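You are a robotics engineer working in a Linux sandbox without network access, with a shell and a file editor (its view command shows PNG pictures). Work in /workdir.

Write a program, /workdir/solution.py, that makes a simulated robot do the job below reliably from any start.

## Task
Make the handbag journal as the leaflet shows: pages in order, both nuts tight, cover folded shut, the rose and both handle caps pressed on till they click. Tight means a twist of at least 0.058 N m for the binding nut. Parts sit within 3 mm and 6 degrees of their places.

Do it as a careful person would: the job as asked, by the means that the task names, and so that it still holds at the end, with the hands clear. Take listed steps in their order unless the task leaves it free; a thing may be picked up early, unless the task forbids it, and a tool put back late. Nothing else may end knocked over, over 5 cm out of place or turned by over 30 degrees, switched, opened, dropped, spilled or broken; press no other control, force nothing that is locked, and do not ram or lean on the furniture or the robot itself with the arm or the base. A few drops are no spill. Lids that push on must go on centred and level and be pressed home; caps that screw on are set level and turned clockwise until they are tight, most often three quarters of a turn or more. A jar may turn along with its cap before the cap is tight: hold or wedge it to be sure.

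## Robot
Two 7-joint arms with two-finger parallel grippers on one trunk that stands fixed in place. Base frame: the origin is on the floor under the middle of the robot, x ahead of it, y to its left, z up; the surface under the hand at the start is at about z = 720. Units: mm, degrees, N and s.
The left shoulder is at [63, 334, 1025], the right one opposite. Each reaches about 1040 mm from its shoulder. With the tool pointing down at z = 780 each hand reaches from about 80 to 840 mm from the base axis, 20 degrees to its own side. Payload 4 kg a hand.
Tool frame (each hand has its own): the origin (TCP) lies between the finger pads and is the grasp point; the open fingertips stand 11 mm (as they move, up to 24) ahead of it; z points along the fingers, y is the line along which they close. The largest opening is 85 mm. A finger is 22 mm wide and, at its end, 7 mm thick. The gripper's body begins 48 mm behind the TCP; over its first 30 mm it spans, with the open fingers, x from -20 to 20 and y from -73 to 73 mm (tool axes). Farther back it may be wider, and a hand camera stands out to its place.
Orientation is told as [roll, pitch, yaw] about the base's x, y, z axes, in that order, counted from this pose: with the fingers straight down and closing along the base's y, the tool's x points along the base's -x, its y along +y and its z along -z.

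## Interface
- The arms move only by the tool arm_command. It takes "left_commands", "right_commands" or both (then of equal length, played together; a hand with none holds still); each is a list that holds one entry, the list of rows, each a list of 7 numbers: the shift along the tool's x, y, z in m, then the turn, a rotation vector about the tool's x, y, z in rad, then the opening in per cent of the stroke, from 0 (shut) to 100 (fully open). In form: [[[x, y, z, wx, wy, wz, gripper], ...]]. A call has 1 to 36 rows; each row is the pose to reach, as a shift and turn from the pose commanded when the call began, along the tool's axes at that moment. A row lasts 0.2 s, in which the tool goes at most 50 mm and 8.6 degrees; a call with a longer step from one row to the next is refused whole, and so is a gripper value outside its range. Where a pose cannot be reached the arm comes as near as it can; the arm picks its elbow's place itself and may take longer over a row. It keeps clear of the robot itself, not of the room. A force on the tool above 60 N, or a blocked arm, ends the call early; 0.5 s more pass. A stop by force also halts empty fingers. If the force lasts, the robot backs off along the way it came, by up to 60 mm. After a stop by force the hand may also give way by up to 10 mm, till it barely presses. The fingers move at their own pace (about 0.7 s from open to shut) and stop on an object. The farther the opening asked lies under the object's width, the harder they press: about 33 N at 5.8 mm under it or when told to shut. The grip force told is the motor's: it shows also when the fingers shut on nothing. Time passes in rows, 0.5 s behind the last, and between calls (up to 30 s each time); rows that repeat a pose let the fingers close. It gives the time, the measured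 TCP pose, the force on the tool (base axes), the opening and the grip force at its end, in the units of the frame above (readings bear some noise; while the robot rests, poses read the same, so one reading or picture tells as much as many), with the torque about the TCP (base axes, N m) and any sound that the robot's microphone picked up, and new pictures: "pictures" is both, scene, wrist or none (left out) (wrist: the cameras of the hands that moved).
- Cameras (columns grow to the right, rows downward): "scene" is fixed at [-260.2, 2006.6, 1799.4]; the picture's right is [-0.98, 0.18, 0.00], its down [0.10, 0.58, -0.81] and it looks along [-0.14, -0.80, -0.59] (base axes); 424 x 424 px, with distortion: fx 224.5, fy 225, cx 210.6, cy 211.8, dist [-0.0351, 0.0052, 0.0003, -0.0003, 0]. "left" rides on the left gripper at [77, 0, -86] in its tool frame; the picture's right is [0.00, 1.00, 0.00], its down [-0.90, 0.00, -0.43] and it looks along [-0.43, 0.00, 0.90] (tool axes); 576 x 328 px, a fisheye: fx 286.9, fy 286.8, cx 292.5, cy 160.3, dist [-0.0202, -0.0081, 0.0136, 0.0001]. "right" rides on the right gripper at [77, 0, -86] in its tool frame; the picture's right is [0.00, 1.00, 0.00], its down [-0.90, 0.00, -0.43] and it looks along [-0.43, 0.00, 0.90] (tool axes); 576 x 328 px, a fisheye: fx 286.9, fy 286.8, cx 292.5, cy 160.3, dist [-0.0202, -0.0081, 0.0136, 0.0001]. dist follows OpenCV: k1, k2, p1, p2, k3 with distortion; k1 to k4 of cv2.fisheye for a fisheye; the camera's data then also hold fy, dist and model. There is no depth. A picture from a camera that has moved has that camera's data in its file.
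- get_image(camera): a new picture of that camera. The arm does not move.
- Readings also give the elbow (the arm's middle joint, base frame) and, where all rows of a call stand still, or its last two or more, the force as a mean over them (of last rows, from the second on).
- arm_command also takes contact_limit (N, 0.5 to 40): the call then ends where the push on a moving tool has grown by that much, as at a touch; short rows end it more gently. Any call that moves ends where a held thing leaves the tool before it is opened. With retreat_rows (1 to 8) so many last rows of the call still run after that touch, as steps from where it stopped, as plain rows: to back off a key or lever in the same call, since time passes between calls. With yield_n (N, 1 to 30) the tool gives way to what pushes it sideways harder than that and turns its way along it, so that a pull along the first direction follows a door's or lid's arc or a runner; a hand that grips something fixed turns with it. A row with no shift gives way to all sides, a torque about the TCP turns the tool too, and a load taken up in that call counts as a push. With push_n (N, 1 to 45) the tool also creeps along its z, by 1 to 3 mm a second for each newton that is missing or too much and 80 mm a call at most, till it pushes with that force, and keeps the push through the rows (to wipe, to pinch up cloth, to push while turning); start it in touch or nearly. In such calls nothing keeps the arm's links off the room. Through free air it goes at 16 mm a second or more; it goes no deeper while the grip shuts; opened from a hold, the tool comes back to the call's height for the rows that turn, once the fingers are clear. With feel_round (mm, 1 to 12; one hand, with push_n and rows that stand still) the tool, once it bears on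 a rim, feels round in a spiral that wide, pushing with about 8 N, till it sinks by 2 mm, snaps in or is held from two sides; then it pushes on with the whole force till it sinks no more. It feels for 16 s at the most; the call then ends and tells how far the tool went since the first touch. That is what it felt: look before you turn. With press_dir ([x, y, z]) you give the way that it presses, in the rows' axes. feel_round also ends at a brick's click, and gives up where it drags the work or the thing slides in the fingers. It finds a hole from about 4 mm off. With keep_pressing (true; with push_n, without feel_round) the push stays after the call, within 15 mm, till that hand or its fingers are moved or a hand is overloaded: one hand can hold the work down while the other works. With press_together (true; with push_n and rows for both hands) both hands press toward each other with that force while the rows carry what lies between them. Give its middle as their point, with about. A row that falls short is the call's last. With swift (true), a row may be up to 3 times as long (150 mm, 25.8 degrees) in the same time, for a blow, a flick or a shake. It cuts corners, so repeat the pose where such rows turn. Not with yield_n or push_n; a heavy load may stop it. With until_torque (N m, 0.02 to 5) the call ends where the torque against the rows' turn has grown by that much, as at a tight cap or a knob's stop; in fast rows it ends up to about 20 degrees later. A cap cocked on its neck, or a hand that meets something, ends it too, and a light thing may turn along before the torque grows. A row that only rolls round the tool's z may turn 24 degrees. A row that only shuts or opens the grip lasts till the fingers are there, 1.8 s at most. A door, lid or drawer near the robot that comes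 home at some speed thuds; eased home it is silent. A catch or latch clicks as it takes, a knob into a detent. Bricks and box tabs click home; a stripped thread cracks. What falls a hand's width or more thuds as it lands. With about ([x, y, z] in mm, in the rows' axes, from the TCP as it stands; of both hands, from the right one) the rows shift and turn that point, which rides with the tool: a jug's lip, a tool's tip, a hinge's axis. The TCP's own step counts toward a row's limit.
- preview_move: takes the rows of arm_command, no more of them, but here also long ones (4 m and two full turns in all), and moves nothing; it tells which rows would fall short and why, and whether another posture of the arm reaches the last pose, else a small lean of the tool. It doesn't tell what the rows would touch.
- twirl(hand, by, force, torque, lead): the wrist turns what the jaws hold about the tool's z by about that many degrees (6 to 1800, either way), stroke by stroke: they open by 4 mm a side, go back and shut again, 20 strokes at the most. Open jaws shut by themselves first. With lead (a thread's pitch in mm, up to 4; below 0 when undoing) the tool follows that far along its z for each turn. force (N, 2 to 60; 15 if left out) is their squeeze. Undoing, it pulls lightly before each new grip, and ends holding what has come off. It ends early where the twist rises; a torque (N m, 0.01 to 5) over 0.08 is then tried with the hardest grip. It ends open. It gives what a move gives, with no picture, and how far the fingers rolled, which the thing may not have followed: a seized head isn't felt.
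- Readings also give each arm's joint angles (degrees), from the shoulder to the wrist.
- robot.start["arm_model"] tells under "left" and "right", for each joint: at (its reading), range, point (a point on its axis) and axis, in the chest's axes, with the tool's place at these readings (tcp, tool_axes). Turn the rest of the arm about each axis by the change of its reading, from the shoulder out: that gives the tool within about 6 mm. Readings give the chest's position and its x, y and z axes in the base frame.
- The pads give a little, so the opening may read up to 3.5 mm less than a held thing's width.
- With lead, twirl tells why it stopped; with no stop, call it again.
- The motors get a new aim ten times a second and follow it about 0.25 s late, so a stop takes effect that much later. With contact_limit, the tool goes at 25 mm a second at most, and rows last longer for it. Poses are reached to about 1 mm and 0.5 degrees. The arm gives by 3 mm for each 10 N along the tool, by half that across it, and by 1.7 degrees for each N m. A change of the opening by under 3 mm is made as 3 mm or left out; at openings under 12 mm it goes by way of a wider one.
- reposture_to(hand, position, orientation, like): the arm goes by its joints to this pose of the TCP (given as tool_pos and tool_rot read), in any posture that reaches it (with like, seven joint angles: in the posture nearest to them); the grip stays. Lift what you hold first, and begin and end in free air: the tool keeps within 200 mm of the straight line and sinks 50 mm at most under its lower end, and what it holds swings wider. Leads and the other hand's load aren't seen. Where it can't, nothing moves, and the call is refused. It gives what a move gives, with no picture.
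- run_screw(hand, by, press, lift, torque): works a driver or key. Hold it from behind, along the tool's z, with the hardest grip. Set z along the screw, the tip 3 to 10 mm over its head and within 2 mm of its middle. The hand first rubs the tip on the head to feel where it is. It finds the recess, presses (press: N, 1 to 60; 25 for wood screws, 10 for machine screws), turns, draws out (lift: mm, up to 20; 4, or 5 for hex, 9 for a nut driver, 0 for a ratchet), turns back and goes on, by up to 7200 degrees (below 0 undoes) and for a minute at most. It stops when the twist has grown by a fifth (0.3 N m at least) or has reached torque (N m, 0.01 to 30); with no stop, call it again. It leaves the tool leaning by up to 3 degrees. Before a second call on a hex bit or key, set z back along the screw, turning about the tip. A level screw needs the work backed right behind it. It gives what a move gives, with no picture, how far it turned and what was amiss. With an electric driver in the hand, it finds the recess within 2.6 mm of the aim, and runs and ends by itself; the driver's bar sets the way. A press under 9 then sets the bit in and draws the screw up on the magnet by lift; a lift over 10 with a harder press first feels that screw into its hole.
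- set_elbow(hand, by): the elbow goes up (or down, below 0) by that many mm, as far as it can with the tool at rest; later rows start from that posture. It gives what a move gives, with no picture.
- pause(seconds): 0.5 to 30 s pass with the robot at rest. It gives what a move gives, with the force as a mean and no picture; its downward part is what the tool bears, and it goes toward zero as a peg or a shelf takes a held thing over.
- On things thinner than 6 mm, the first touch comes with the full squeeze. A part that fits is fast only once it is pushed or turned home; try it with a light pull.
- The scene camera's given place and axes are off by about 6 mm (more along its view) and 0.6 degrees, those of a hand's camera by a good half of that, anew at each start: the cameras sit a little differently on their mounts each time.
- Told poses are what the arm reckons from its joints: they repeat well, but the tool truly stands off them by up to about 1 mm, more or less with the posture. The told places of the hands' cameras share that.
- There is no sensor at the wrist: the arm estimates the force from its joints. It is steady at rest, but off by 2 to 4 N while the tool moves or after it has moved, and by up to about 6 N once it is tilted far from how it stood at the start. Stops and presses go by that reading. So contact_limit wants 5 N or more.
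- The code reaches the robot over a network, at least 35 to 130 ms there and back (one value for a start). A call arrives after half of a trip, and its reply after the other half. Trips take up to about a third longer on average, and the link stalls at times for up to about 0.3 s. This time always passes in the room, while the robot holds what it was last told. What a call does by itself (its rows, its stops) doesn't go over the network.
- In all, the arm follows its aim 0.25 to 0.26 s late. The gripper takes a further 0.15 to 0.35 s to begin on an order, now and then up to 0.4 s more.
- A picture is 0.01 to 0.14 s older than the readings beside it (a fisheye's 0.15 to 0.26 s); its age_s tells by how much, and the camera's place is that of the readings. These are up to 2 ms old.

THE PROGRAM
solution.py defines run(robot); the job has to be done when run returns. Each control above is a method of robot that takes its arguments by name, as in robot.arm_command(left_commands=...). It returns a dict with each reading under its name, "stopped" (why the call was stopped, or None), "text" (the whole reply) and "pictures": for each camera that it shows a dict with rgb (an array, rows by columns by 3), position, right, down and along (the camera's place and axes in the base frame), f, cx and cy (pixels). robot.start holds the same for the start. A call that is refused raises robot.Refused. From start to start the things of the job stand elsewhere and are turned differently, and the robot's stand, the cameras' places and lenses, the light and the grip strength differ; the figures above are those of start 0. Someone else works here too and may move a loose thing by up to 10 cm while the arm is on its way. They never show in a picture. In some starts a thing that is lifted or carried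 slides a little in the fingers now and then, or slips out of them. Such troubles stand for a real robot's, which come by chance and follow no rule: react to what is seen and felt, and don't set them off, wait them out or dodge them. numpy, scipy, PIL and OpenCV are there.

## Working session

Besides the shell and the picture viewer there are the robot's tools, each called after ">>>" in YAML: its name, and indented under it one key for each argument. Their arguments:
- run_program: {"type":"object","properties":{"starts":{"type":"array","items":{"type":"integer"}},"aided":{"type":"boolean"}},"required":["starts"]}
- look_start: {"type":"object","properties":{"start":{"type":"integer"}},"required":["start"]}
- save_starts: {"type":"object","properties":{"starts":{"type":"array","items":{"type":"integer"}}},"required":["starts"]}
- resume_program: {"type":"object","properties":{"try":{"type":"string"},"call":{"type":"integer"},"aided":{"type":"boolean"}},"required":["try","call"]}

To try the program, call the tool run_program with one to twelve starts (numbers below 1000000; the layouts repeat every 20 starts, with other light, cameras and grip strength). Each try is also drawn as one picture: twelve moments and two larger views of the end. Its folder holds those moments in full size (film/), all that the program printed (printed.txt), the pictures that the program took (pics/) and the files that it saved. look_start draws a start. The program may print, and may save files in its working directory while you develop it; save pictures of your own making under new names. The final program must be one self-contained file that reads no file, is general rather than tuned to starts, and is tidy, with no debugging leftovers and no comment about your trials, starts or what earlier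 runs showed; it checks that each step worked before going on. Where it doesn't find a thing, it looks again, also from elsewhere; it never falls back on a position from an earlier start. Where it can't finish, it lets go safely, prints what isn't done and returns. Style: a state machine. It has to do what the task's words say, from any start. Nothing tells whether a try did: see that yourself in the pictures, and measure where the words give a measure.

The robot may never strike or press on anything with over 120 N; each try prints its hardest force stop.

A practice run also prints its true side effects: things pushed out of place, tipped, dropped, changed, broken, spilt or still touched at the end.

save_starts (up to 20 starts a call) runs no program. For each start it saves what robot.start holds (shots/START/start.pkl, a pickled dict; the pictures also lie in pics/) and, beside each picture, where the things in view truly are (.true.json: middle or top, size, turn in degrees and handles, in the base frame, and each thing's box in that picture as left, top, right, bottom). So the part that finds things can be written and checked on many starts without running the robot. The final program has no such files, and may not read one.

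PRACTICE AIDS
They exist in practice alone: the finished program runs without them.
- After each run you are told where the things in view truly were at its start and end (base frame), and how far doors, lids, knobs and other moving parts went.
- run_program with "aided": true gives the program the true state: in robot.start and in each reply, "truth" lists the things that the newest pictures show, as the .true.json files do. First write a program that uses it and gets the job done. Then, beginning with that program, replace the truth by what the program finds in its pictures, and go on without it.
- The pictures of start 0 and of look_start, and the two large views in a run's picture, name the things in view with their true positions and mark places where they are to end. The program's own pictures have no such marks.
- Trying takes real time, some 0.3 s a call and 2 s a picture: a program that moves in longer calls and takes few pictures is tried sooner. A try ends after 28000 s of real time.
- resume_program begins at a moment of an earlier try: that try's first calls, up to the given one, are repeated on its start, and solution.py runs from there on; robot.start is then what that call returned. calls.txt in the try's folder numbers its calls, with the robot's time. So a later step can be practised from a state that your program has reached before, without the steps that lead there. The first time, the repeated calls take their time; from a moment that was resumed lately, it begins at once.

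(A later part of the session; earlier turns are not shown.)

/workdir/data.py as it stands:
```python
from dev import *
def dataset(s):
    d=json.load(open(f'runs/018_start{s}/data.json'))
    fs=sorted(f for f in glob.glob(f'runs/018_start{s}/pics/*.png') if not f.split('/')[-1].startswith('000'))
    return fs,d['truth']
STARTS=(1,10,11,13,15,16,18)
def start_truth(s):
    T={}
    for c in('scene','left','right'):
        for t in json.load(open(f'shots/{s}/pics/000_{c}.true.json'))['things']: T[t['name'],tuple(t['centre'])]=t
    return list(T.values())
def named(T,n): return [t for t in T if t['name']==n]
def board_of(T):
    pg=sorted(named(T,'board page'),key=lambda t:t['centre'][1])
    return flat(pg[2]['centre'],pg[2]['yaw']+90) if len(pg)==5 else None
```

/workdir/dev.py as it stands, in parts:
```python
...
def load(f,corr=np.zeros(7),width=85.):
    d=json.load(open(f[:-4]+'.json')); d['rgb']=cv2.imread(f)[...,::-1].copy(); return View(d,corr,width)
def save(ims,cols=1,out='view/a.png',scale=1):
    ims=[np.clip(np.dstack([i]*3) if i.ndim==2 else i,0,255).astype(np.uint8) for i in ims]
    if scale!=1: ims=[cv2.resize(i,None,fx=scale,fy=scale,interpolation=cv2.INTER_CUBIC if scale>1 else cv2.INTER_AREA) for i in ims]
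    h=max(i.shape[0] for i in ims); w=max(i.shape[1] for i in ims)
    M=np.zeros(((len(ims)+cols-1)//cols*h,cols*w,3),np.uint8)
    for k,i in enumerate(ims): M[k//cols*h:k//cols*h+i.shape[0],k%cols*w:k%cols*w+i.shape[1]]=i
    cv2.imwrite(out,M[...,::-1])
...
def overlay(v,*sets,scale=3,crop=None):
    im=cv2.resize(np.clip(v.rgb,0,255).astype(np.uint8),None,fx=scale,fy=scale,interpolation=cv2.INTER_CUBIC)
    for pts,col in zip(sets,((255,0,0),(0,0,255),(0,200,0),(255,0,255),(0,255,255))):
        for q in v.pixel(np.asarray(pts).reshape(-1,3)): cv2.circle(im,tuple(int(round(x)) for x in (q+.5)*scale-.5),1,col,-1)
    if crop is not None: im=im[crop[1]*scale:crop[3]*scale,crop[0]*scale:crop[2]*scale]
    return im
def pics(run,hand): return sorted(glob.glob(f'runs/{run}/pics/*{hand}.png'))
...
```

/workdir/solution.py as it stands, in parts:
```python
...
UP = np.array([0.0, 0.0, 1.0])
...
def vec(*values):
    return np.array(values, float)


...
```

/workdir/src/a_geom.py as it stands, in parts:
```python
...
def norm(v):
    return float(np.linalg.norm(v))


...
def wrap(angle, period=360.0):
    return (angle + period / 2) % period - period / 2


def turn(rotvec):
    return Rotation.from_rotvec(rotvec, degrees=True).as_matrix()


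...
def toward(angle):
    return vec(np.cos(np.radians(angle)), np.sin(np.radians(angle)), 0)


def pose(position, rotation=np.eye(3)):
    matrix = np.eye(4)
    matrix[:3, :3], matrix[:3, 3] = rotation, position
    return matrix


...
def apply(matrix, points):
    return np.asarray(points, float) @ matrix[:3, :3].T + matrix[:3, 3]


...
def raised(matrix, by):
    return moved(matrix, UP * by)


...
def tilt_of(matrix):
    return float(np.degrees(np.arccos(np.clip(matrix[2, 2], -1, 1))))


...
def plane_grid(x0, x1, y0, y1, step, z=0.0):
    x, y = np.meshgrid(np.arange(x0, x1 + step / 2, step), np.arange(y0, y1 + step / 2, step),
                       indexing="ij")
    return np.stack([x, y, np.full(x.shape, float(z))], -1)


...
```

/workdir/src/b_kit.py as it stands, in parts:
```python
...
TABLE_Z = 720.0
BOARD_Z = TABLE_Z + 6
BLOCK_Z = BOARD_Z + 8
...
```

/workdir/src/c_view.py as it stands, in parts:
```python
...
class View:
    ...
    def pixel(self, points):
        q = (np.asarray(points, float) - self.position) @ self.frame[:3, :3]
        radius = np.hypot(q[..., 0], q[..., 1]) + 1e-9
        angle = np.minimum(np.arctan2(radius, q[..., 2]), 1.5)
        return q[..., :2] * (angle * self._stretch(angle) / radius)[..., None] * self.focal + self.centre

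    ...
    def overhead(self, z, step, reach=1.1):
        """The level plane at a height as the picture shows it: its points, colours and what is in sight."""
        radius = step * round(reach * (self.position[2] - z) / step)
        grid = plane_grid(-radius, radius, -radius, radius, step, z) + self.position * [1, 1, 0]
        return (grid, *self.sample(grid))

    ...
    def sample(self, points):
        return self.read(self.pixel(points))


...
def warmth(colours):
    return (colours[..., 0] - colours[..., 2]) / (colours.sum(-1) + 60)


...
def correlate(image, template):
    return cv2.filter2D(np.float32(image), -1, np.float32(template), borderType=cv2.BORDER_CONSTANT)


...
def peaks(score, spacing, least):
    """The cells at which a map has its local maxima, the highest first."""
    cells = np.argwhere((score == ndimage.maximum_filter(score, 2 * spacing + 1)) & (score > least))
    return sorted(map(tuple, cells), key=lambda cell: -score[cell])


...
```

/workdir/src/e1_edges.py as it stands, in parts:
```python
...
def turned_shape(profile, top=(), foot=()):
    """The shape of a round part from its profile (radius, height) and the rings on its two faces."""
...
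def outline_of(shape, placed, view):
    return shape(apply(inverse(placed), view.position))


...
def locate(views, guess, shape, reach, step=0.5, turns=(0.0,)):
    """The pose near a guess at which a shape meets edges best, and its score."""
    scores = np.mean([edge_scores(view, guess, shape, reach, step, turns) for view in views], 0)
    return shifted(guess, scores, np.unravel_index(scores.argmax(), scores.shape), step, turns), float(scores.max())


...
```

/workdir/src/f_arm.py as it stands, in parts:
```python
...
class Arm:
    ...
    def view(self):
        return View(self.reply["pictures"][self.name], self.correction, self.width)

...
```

View /workdir/view/a.png

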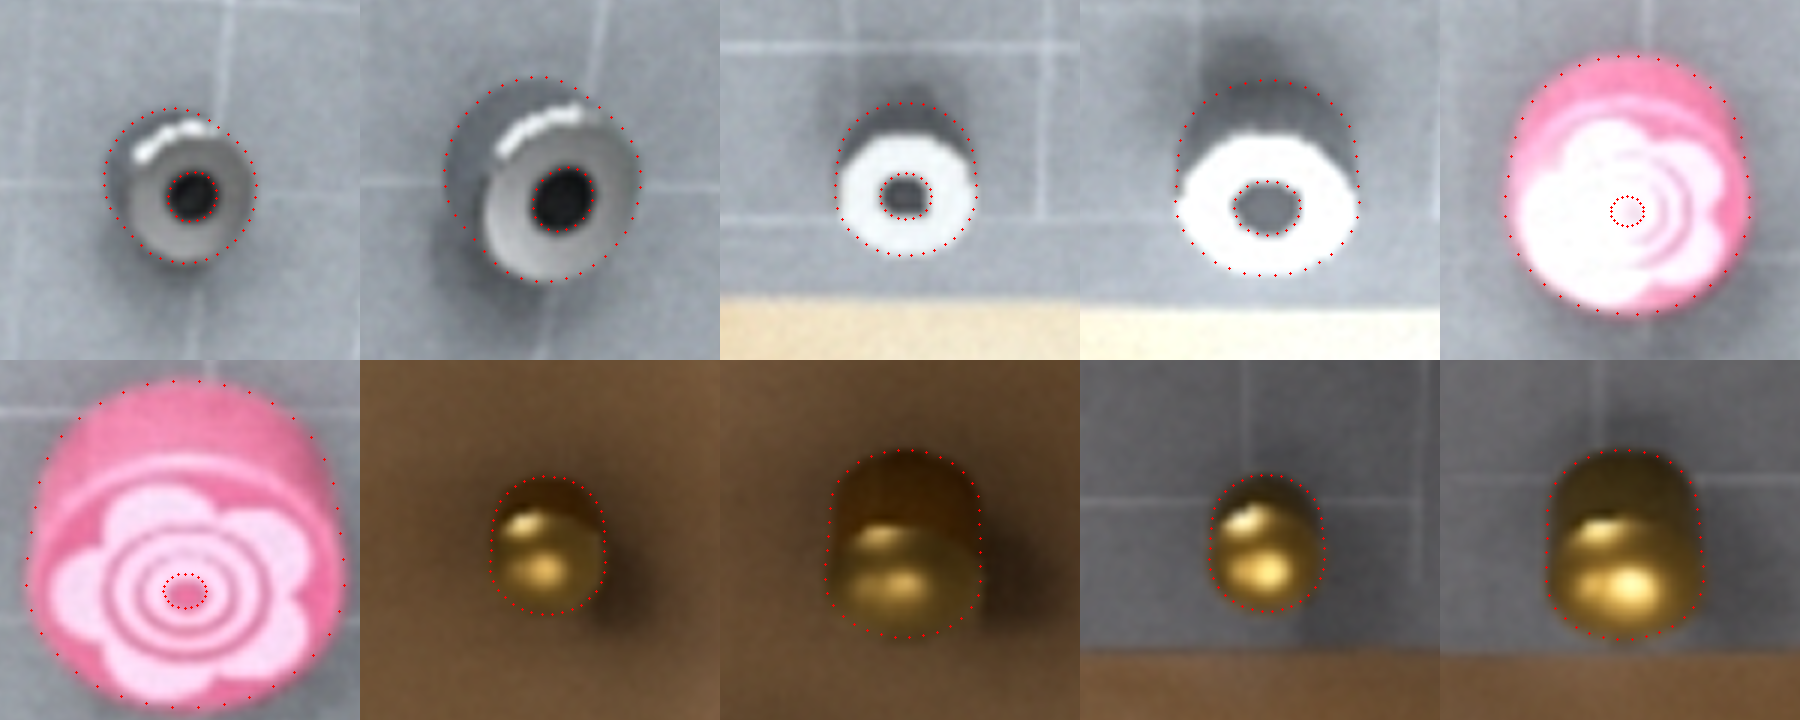

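```bash
cd /workdir; head -c 2500 runs/018_start16/printed.txt; echo; cut -c1-260 runs/018_start16/calls.txt | head -22; python3 - <<'E'
import pickle
for s in (0,16,1,11):
    d=pickle.load(open(f'/workdir/shots/{s}/start.pkl','rb'))
    print(s,d['left_tool_pos'],d['left_joint angles'],d['left_elbow'],d['right_tool_pos'],d['right_joint angles'],d['right_elbow'])
d=pickle.load(open(f'/workdir/shots/0/start.pkl','rb'))
import pprint; pprint.pprint(d['arm_model'],width=200,compact=True)
E
```

```text
high the left arm stopped: out of reach ([453.0, -150.0, 1010.0], 180.0, 180.0)
cover the left arm stopped: out of reach ([632.0, 44.0, 879.0], 180.0, 180.0)
page the left arm stopped: out of reach ([399.0, -125.0, 819.0], 0.0, 180.0)
real 2432 64

1 7.8 s arm_command
2 11.0 s arm_command
3 18.8 s arm_command
4 22.6 s arm_command
5 30.4 s arm_command
6 33.9 s arm_command
7 34.9 s arm_command
8 35.7 s arm_command
9 36.5 s arm_command
10 42.5 s arm_command
11 44.8 s arm_command
12 46.6 s arm_command
13 48.6 s arm_command
14 50.7 s arm_command
15 52.1 s arm_command
16 53.3 s arm_command
17 55.1 s arm_command
18 57.1 s arm_command
19 58.5 s arm_command
20 59.7 s arm_command
21 61.5 s arm_command
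22 64.7 s arm_command
0 [461.4, 425.0, 1068.3] [35.8, 25.0, 74.7, 87.6, -24.1, 85.7, -140.7] [215.1, 230.9, 1404.0] [452.3, -83.4, 1050.3] [17.5, 23.1, -22.2, 78.4, 8.7, 80.1, 140.4] [217.1, -286.0, 1413.3]
16 [473.9, 266.3, 1009.1] [138.5, -49.2, 83.7, 94.7, 48.8, 91.6, 123.8] [302.9, 530.0, 1305.2] [448.9, -101.4, 1054.5] [14.4, 21.7, -23.8, 80.0, 8.7, 80.3, 141.8] [210.0, -297.8, 1416.9]
1 [384.7, 579.0, 1021.8] [-30.3, 15.2, 9.6, 93.4, -2.6, 71.6, -139.6] [153.2, 391.1, 1430.9] [376.0, 2.3, 1039.1] [44.5, 21.3, -2.7, 81.3, 1.0, 77.4, 132.9] [173.2, -227.1, 1416.9]
11 [476.9, 260.3, 1068.1] [-24.9, 22.6, -51.0, 82.8, 17.5, 82.8, 153.9] [199.0, 403.0, 1414.9] [529.1, -123.7, 978.7] [3.9, 35.0, -34.8, 76.9, 19.9, 74.2, 140.8] [298.1, -320.1, 1372.2]
{'left': {'at': [35.78, 25.01, 74.65, 87.57, -24.15, 85.71, -140.73],
          'axis': [[0.0, 0.0, -1.0], [0.5847, 0.8113, 0.0], [0.343, -0.2472, 0.9062], [-0.5542, 0.7257, 0.4077], [0.7723, 0.631, -0.0733], [-0.6327, 0.7744, -0.0003], [0.0013, 0.0007, -1.0]],
          'point': [[60.0, 330.0, -128.4], [63.1, 334.4, 0.0], [139.0, 287.5, 190.7], [214.7, 230.9, 378.7], [379.2, 357.8, 360.8], [461.2, 424.5, 353.1], [461.5, 424.5, 185.6]],
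          'range': [[-175.0, 175.0], [-126.0, 126.0], [-175.0, 175.0], [2.0, 145.0], [-175.0, 175.0], [-117.0, 117.0], [-175.0, 175.0]],
          'slides': [False, False, False, False, False, False, False],
          'tcp': [461.7, 424.6, 43.6],
          'tool_axes': [[-1.0, 0.0003, -0.0013], [0.0003, 1.0, 0.0007], [0.0013, 0.0007, -1.0]]},
 'right': {'at': [17.5, 23.14, -22.22, 78.38, 8.66, 80.05, 140.44],
           'axis': [[0.0, 0.0, 1.0], [-0.3007, 0.9537, 0.0], [-0.3747, -0.1182, -0.9196], [-0.6101, 0.7783, 0.1486], [-0.7593, -0.6279, 0.1711], [-0.6372, 0.7707, 0.0002], [-0.0011, -0.0012, 1.0]],
           'point': [[60.0, -330.0, -128.4], [61.6, -335.1, 0.0], [142.4, -316.3, 193.5], [217.3, -286.5, 387.9], [371.7, -150.7, 353.1], [452.0, -84.0, 335.0], [452.1, -83.7, 167.6]],
           'range': [[-175.0, 175.0], [-126.0, 126.0], [-175.0, 175.0], [2.0, 145.0], [-175.0, 175.0], [-117.0, 117.0], [-175.0, 175.0]],
           'slides': [False, False, False, False, False, False, False],
           'tcp': [452.2, -83.5, 25.5],
           'tool_axes': [[-1.0, -0.0004, -0.0011], [-0.0004, 1.0, 0.0012], [0.0011, 0.0012, -1.0]]}}
```

```bash
cd /workdir; python3 - <<'E'
import pickle
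from data import *
for s in range(20):
    d=pickle.load(open(f'/workdir/shots/{s}/start.pkl','rb'))
    T=start_truth(s); b=board_of(T); bl=apply(b,(165,-4,0))
    lf=[t for t in T if 'leaf' in t['name'] or 'instr' in t['name']]
    print(s,[int(x) for x in d['left_joint angles']],[int(x) for x in d['right_joint angles']],bl[:2].round(),[( (vec(*t['centre'])-bl)[:2].round().tolist(),t['yaw'],t.get('size')) for t in lf][:1])
print(set(t['name'] for s in range(20) for t in start_truth(s)))
E
```

```text
0 [35, 25, 74, 87, -24, 85, -140] [17, 23, -22, 78, 8, 80, 140] [595.  57.] []
1 [-30, 15, 9, 93, -2, 71, -139] [44, 21, -2, 81, 1, 77, 132] [602. 190.] []
2 [-9, 14, -39, 89, 8, 80, 149] [-3, 31, -40, 77, 20, 78, 143] [545. -90.] []
3 [34, 24, 67, 84, -23, 85, -146] [23, 23, -15, 73, 6, 84, 141] [502. 114.] []
4 [27, 23, 44, 81, -16, 81, -163] [23, 28, -17, 81, 8, 71, 137] [554.  76.] []
5 [-24, 26, -55, 83, 21, 81, 148] [8, 35, -31, 69, 17, 80, 141] [595.  76.] []
6 [12, 30, 37, 86, -19, 70, -151] [15, 22, -25, 78, 9, 80, 140] [512.  66.] []
7 [-5, 28, -39, 75, 18, 82, 146] [-23, 27, -53, 86, 22, 77, 147] [501. -57.] []
8 [-19, 23, -41, 92, 16, 70, 154] [-14, 31, -51, 81, 24, 79, 142] [546.   9.] []
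9 [32, 29, 60, 92, -26, 73, -148] [7, 34, -33, 70, 18, 79, 141] [604.  76.] []
10 [9, 26, 37, 88, -16, 70, -149] [23, 24, -15, 78, 6, 78, 141] [499. -12.] []
11 [-24, 22, -51, 82, 17, 82, 153] [3, 35, -34, 76, 19, 74, 140] [ 551. -103.] []
12 [30, 29, 62, 84, -25, 82, -147] [11, 20, -26, 78, 8, 82, 142] [549.  76.] []
13 [0, 33, 43, 69, -22, 85, -139] [46, 23, 0, 90, 0, 66, 134] [500. 113.] []
14 [-1, 10, 22, 91, -4, 79, -155] [45, 20, 0, 81, 0, 77, 134] [584. 146.] []
15 [-48, 38, -75, 85, 37, 84, 152] [9, 35, -32, 68, 18, 80, 140] [493.  -6.] [([238.0, -2.0], -91.0, [420.0, 193.0, 265.0])]
16 [138, -49, 83, 94, 48, 91, 123] [14, 21, -23, 80, 8, 80, 141] [600.  62.] []
17 [20, 22, 38, 87, -14, 75, -161] [2, 21, -38, 82, 13, 81, 139] [607.  34.] []
18 [21, 28, 40, 90, -19, 68, -157] [2, 34, -37, 75, 20, 76, 140] [645.  26.] []
19 [19, 27, 53, 76, -21, 86, -148] [6, 34, -33, 71, 18, 79, 141] [596.  63.] []
{'board page', 'journal cover flap', 'handbag journal leaflet', 'journal cover', 'handle cap', 'page rest', 'journal cover spine', 'journal cover front panel', 'bead handle', 'journal cover top strip', 'project board', 'pressing block', 'rose button', 'binding nut', 'handle rest'}
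```

```bash
cd /workdir; cat > src/e2_parts.py <<'E'
# ---------------------------------------------------------------- finding nuts, rose and caps

def ring_mask(inner, outer, sector=None):
    """Weights for the mean over a ring of 1 mm cells, or over a sixth of it."""
    cells = plane_grid(-22, 22, -22, 22, 1)
    radius = np.linalg.norm(cells, axis=2)
    mask = np.clip(outer + 0.5 - radius, 0, 1) * np.clip(radius - inner + 0.5, 0, 1)
    if sector is not None:
        mask *= np.degrees(np.arctan2(cells[..., 1], cells[..., 0])) % 360 // 60 == sector
    return mask / mask.sum()


def standout(image, core, inner, outer, spared=0):
    """How far a disc rises over the sectors of a ring round it, but for the highest few."""
    around = np.sort([correlate(image, ring_mask(inner, outer, k)) for k in range(6)], 0)
    return correlate(image, ring_mask(-1, core)) - around[-1 - spared]


def nut_clue(colours):
    body = correlate(colours, ring_mask(3.5, 6.5))
    grey = np.ptp(body, axis=2) < 0.3 * (body.max(2) + 20)
    return standout(-np.log(colours.sum(2) + 30), 1.6, 4, 6) * grey


def rose_clue(colours):
    pink = colours @ np.float32([1, -1.5, 0.5]) / (colours.sum(2) + 60)
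    return 10 * standout(pink, 11, 17, 21, 1) * (correlate(warmth(colours), ring_mask(-1, 11)) < 0.22)


def cap_clue(colours):
    return 3 * standout((colours[..., 1] - colours[..., 2]) / (colours[..., 1:].sum(2) + 30), 5, 10, 14, 1)


class Kind:
    """A kind of round part. Its frame: origin in the middle of its foot, z along its axis."""

    def __init__(self, name, profile, top, foot, clue, side):
        self.name, self.profile, self.clue, self.side = name, np.array(profile, float), clue, side
        self.radius, self.height = self.profile.max(0)
        self.shape = turned_shape(profile, top, foot)

    def middle(self, part):
        return apply(part, UP * self.height / 2)

    def lowest(self, part):
        """The height of the part's lowest point."""
        tilt = np.radians(tilt_of(part))
        return part[2, 3] + (self.profile @ (-np.sin(tilt), np.cos(tilt))).min()

    def resting(self, point, surface, tilt=0.0, direction=0.0):
        """The part with its middle over a point, resting on a surface, its axis tilted in a direction."""
        part = pose(point, turn(toward(direction + 90) * tilt)) @ pose(-UP * self.height / 2)
        return raised(part, surface - self.lowest(part))


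NUT = Kind("nut", [(6.2, 0), (7, 0.8), (7, 7.2), (6.2, 8)], [(2.5, 8)], [(2.5, 0)], nut_clue, 1)
ROSE = Kind("rose", [(11.9, 0), (11.9, 10.2), (11.2, 11)], [(1.6, 11)], [(2.5, 0)], rose_clue, 1)
CAP = Kind("cap", [(6.5, 0), (6.5, 9.5), (5, 10.8), (3, 11.6), (0.5, 12)], [], [(2.5, 0)], cap_clue, -1)

STANCES = ([(0, 0), (180, 0)] + [(90, direction) for direction in range(0, 360, 15)]
           + [(tilt, direction) for tilt in (22, 42) for direction in range(0, 360, 30)])


def spot_parts(view, kind):
    """Places in a picture that may hold a part of a kind: (quality, pose) for each."""
    grid, colours, seen = view.overhead(BOARD_Z + 6, 1.0, 1.2)
    clue = kind.clue(colours) * ndimage.binary_erosion(seen, iterations=8)
    return [(clue[cell], pose(grid[cell])) for cell in peaks(clue, 8, 0.15)[:30]]


def fit_part(views, kind, point, surfaces=(TABLE_Z, BOARD_Z, BLOCK_Z)):
    """A part's pose near a point from two pictures, however it lies, and how well it matches."""
    fits = []
    for tilt, direction in STANCES:
        for surface in surfaces:
            part, score = locate(views, kind.resting(point, surface, tilt, direction), kind.shape, 7)
            fits.append((score, tilt, direction,surface, part))
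    return sorted(fits,key=lambda f:-f[0])

E
cat > t5.py <<'E'
from data import *
import sys
ims=[]
for kind,name in((NUT,'binding nut'),(CAP,'handle cap'),(ROSE,'rose button')):
  for s in STARTS:
    fs,T=dataset(s); V=[load(f) for f in fs]
    for t in named(T,name):
        c=vec(*t['centre'])
        vs=[v for v in V if norm(v.position-c)<165 and abs(v.pixel(c)[0]-290)<25 and v.sample(c[None,None])[1][0,0]][:2]
        if len(vs)<2: continue
        t0=time.time()
        F=fit_part(vs,kind,c,(717,720,723,726,729))
        best={}
        for f in F: best.setdefault(f[1],f)
        up=F[0]
        other=[f for f in F if f[1]==90 and abs(wrap(f[2]-up[2]))>40][0]
        print(name[-4:],s,t['tilt'],t['yaw'],' '.join(f'{k}/{f[2]}/{f[3]}:{f[0]:.2f}' for k,f in best.items()),f'other {other[2]} {other[0]:.2f}',round(time.time()-t0,1))
        if t['tilt'] or up[1]:
          for v in vs:
            p=up[4];q=v.pixel(apply(p,(0,0,5))).astype(int)
            ims.append(overlay(v,apply(p,outline_of(kind.shape,p,v)[:,0]),scale=5,crop=(q[0]-28,max(q[1]-28,0),q[0]+28,q[1]+28)))
save(ims,6)
E
python3 t5.py
```

```text
 nut 1 0 47.0 0/0/723:0.60 180/0/723:0.60 22/30/720:0.52 42/0/723:0.50 90/195/723:0.38 other 195 0.38 1.6
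 nut 1 0 75.0 0/0/723:0.51 180/0/723:0.50 22/0/723:0.45 42/0/720:0.34 90/300/723:0.30 other 300 0.30 1.6
 nut 10 0 -21.0 0/0/723:0.54 180/0/723:0.54 42/0/720:0.50 22/0/720:0.47 90/195/717:0.36 other 195 0.36 1.6
 nut 11 0 143.0 180/0/720:0.58 0/0/720:0.58 22/0/717:0.50 42/0/717:0.49 90/15/717:0.33 other 195 0.33 1.7
 nut 11 0 -149.0 180/0/720:0.50 0/0/720:0.50 22/30/717:0.47 42/30/717:0.35 90/45/717:0.27 other 45 0.27 1.6
 nut 13 0 -58.0 180/0/723:0.56 0/0/720:0.54 22/0/720:0.48 42/0/720:0.43 90/180/717:0.37 other 180 0.37 1.6
 nut 13 0 74.0 180/0/723:0.51 0/0/723:0.49 22/30/720:0.44 42/30/720:0.39 90/60/720:0.31 other 60 0.31 1.5
 nut 15 0 58.0 180/0/726:0.55 0/0/726:0.54 42/0/723:0.49 22/0/723:0.46 90/0/723:0.37 other 180 0.37 1.5
 nut 15 0 -29.0 42/270/729:0.30 0/0/729:0.29 180/0/729:0.29 22/240/729:0.26 90/270/729:0.25 other 90 0.25 1.5
 nut 16 41 85.0 42/180/723:0.37 22/210/723:0.33 90/105/717:0.29 180/0/723:0.23 0/0/723:0.23 other 105 0.29 1.5
 nut 16 0 -130.0 180/0/726:0.55 0/0/729:0.55 22/30/723:0.47 42/0/726:0.40 90/120/720:0.34 other 120 0.34 1.5
 nut 18 0 34.0 0/0/720:0.57 180/0/720:0.57 22/180/720:0.45 42/30/720:0.35 90/195/720:0.34 other 195 0.34 1.6
 nut 18 0 -58.0 180/0/720:0.48 0/0/720:0.47 22/210/720:0.41 42/60/720:0.30 90/195/717:0.30 other 195 0.30 1.6
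 cap 1 0 103.0 0/0/729:0.54 22/0/726:0.47 90/345/726:0.43 42/0/729:0.43 180/0/729:0.41 other 270 0.41 1.7
 cap 1 0 50.0 0/0/729:0.53 22/0/726:0.51 180/0/729:0.47 90/0/729:0.44 42/0/726:0.43 other 270 0.39 1.7
 cap 10 0 144.0 0/0/717:0.32 180/0/717:0.28 22/180/717:0.27 42/0/723:0.25 90/0/717:0.24 other 270 0.22 2.0
 cap 10 0 119.0 0/0/717:0.51 22/180/717:0.46 90/0/717:0.40 42/0/717:0.38 180/0/717:0.36 other 195 0.34 1.9
 cap 11 0 -165.0 0/0/720:0.56 22/0/717:0.50 180/0/720:0.46 42/0/720:0.44 90/0/717:0.43 other 180 0.36 1.9
 cap 11 87 -94.0 22/180/717:0.34 0/0/717:0.34 42/180/717:0.33 90/180/717:0.30 180/0/717:0.19 other 0 0.29 1.7
 cap 13 0 86.0 0/0/726:0.56 22/30/720:0.52 180/0/723:0.47 90/0/720:0.46 42/0/723:0.43 other 75 0.38 1.9
 cap 13 0 34.0 0/0/726:0.53 22/30/720:0.49 180/0/723:0.47 90/0/720:0.44 42/0/720:0.40 other 180 0.36 1.9
 cap 15 0 102.0 0/0/717:0.60 22/180/717:0.50 180/0/717:0.49 42/0/717:0.46 90/0/717:0.42 other 270 0.38 1.8
 cap 15 0 -172.0 0/0/723:0.55 22/0/717:0.49 42/0/717:0.46 90/0/720:0.45 180/0/720:0.45 other 180 0.37 1.7
 cap 16 0 -79.0 0/0/723:0.56 22/0/717:0.49 90/0/720:0.45 42/0/717:0.44 180/0/723:0.43 other 300 0.38 1.7
 cap 16 0 47.0 0/0/723:0.51 22/0/717:0.47 42/0/717:0.43 180/0/720:0.43 90/0/720:0.38 other 300 0.34 1.7
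 cap 18 0 176.0 0/0/729:0.58 22/180/726:0.51 42/0/723:0.46 180/0/729:0.45 90/0/729:0.44 other 270 0.39 1.7
 cap 18 87 -175.0 90/90/720:0.45 22/0/723:0.38 42/180/720:0.37 0/0/726:0.35 180/0/723:0.24 other 270 0.44 1.7
tton 1 0 118.0 0/0/726:0.54 180/0/726:0.47 22/270/720:0.40 42/0/717:0.36 90/210/720:0.30 other 210 0.30 2.2
tton 10 0 -14.0 0/0/723:0.60 180/0/723:0.51 22/120/720:0.44 42/300/717:0.40 90/180/717:0.33 other 180 0.33 2.7
tton 11 0 136.0 0/0/720:0.63 180/0/720:0.55 22/210/717:0.46 42/120/717:0.37 90/150/717:0.30 other 150 0.30 2.4
tton 13 0 -98.0 0/0/723:0.66 180/0/723:0.63 22/210/720:0.47 42/330/717:0.43 90/165/717:0.36 other 165 0.36 2.4
tton 15 0 -90.0 0/0/726:0.64 180/0/726:0.56 22/180/720:0.47 42/0/720:0.42 90/180/717:0.36 other 180 0.36 2.4
tton 16 0 -163.0 0/0/729:0.61 180/0/726:0.55 22/270/723:0.44 42/30/720:0.41 90/210/723:0.34 other 210 0.34 2.4
tton 18 0 -138.0 0/0/720:0.59 180/0/720:0.53 22/180/717:0.49 42/150/717:0.36 90/135/720:0.28 other 135 0.28 2.4
```

View /workdir/view/a.png

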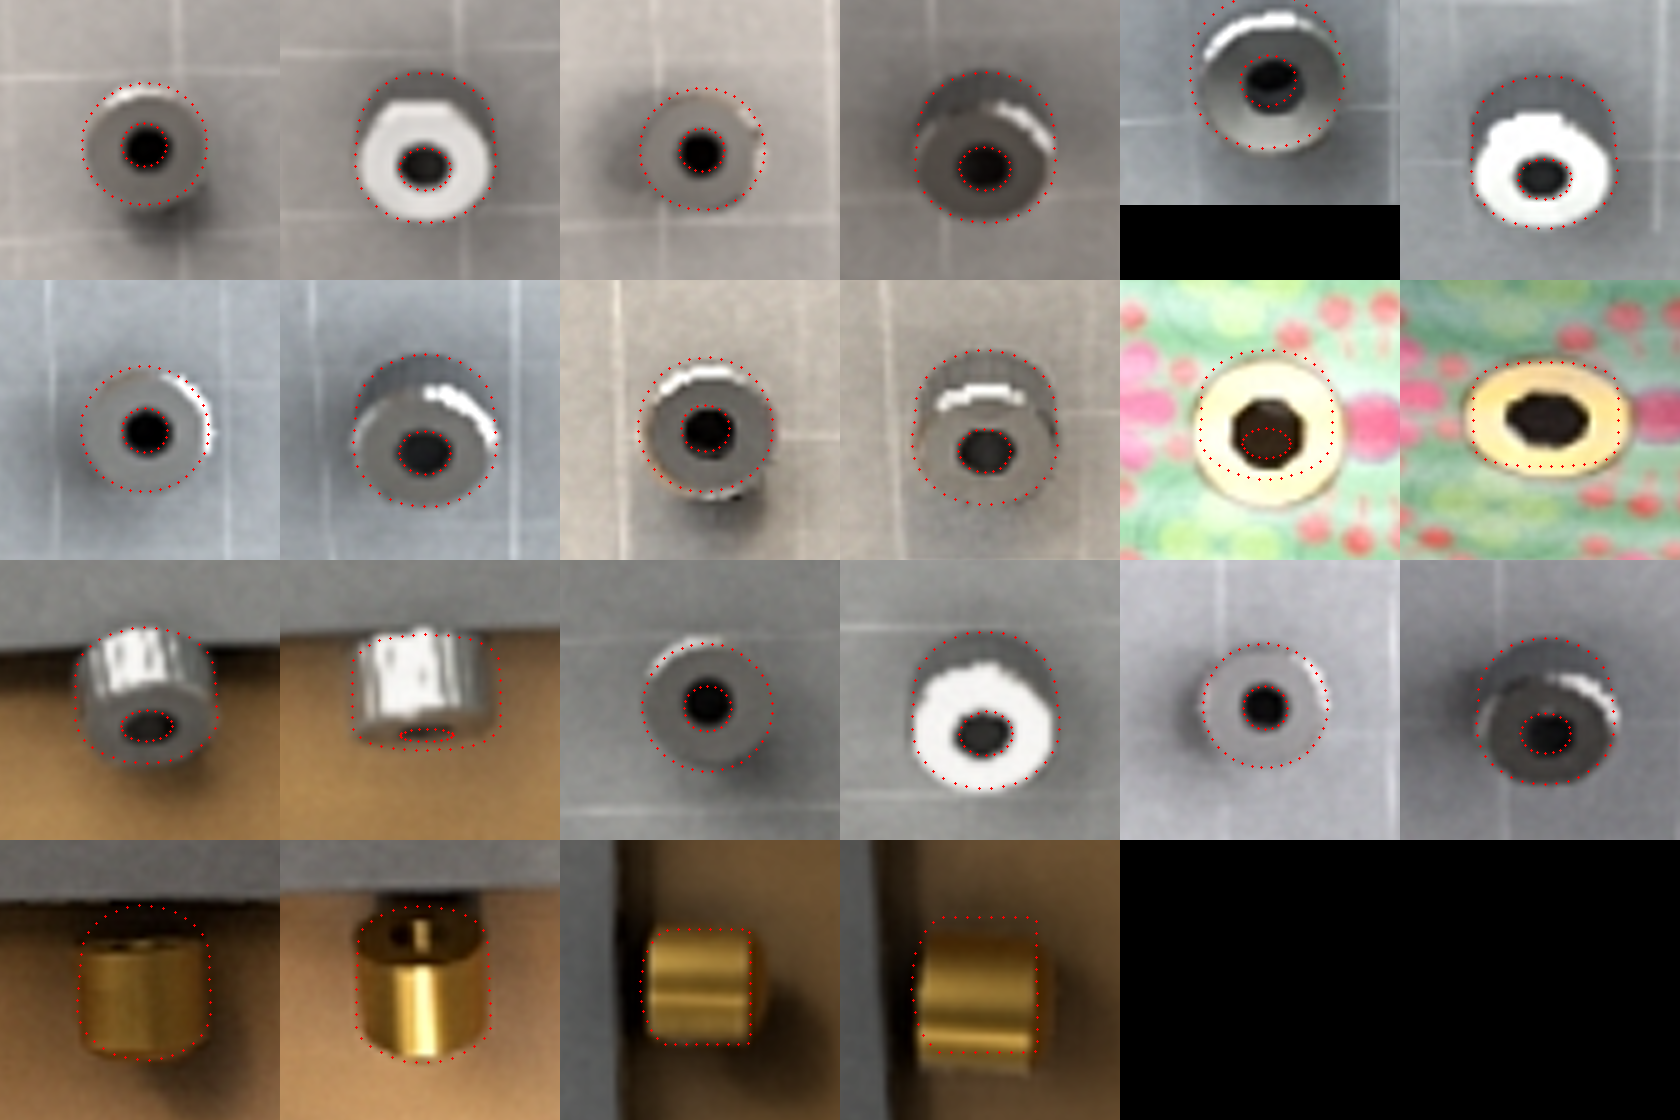

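```bash
cd /workdir; cat > t6.py <<'E'
from data import *
CR=vec(-0.838,0.81,-5.277,-0.289,0.517,-0.01,-0.02)
ims=[]
for f in pics('009_start6','right')[-2:]:
    v=load(f,CR); print(f,v.position)
    g=plane_grid(400,580,-330,-170,.2,736.5)
    c,seen=v.sample(g); ims.append(c)
save(ims,2)
E
python3 t6.py
```

```text
runs/009_start6/pics/050_right.png [ 571.37 -233.75  913.9 ]
runs/009_start6/pics/053_right.png [ 571.07 -234.25  853.9 ]
```

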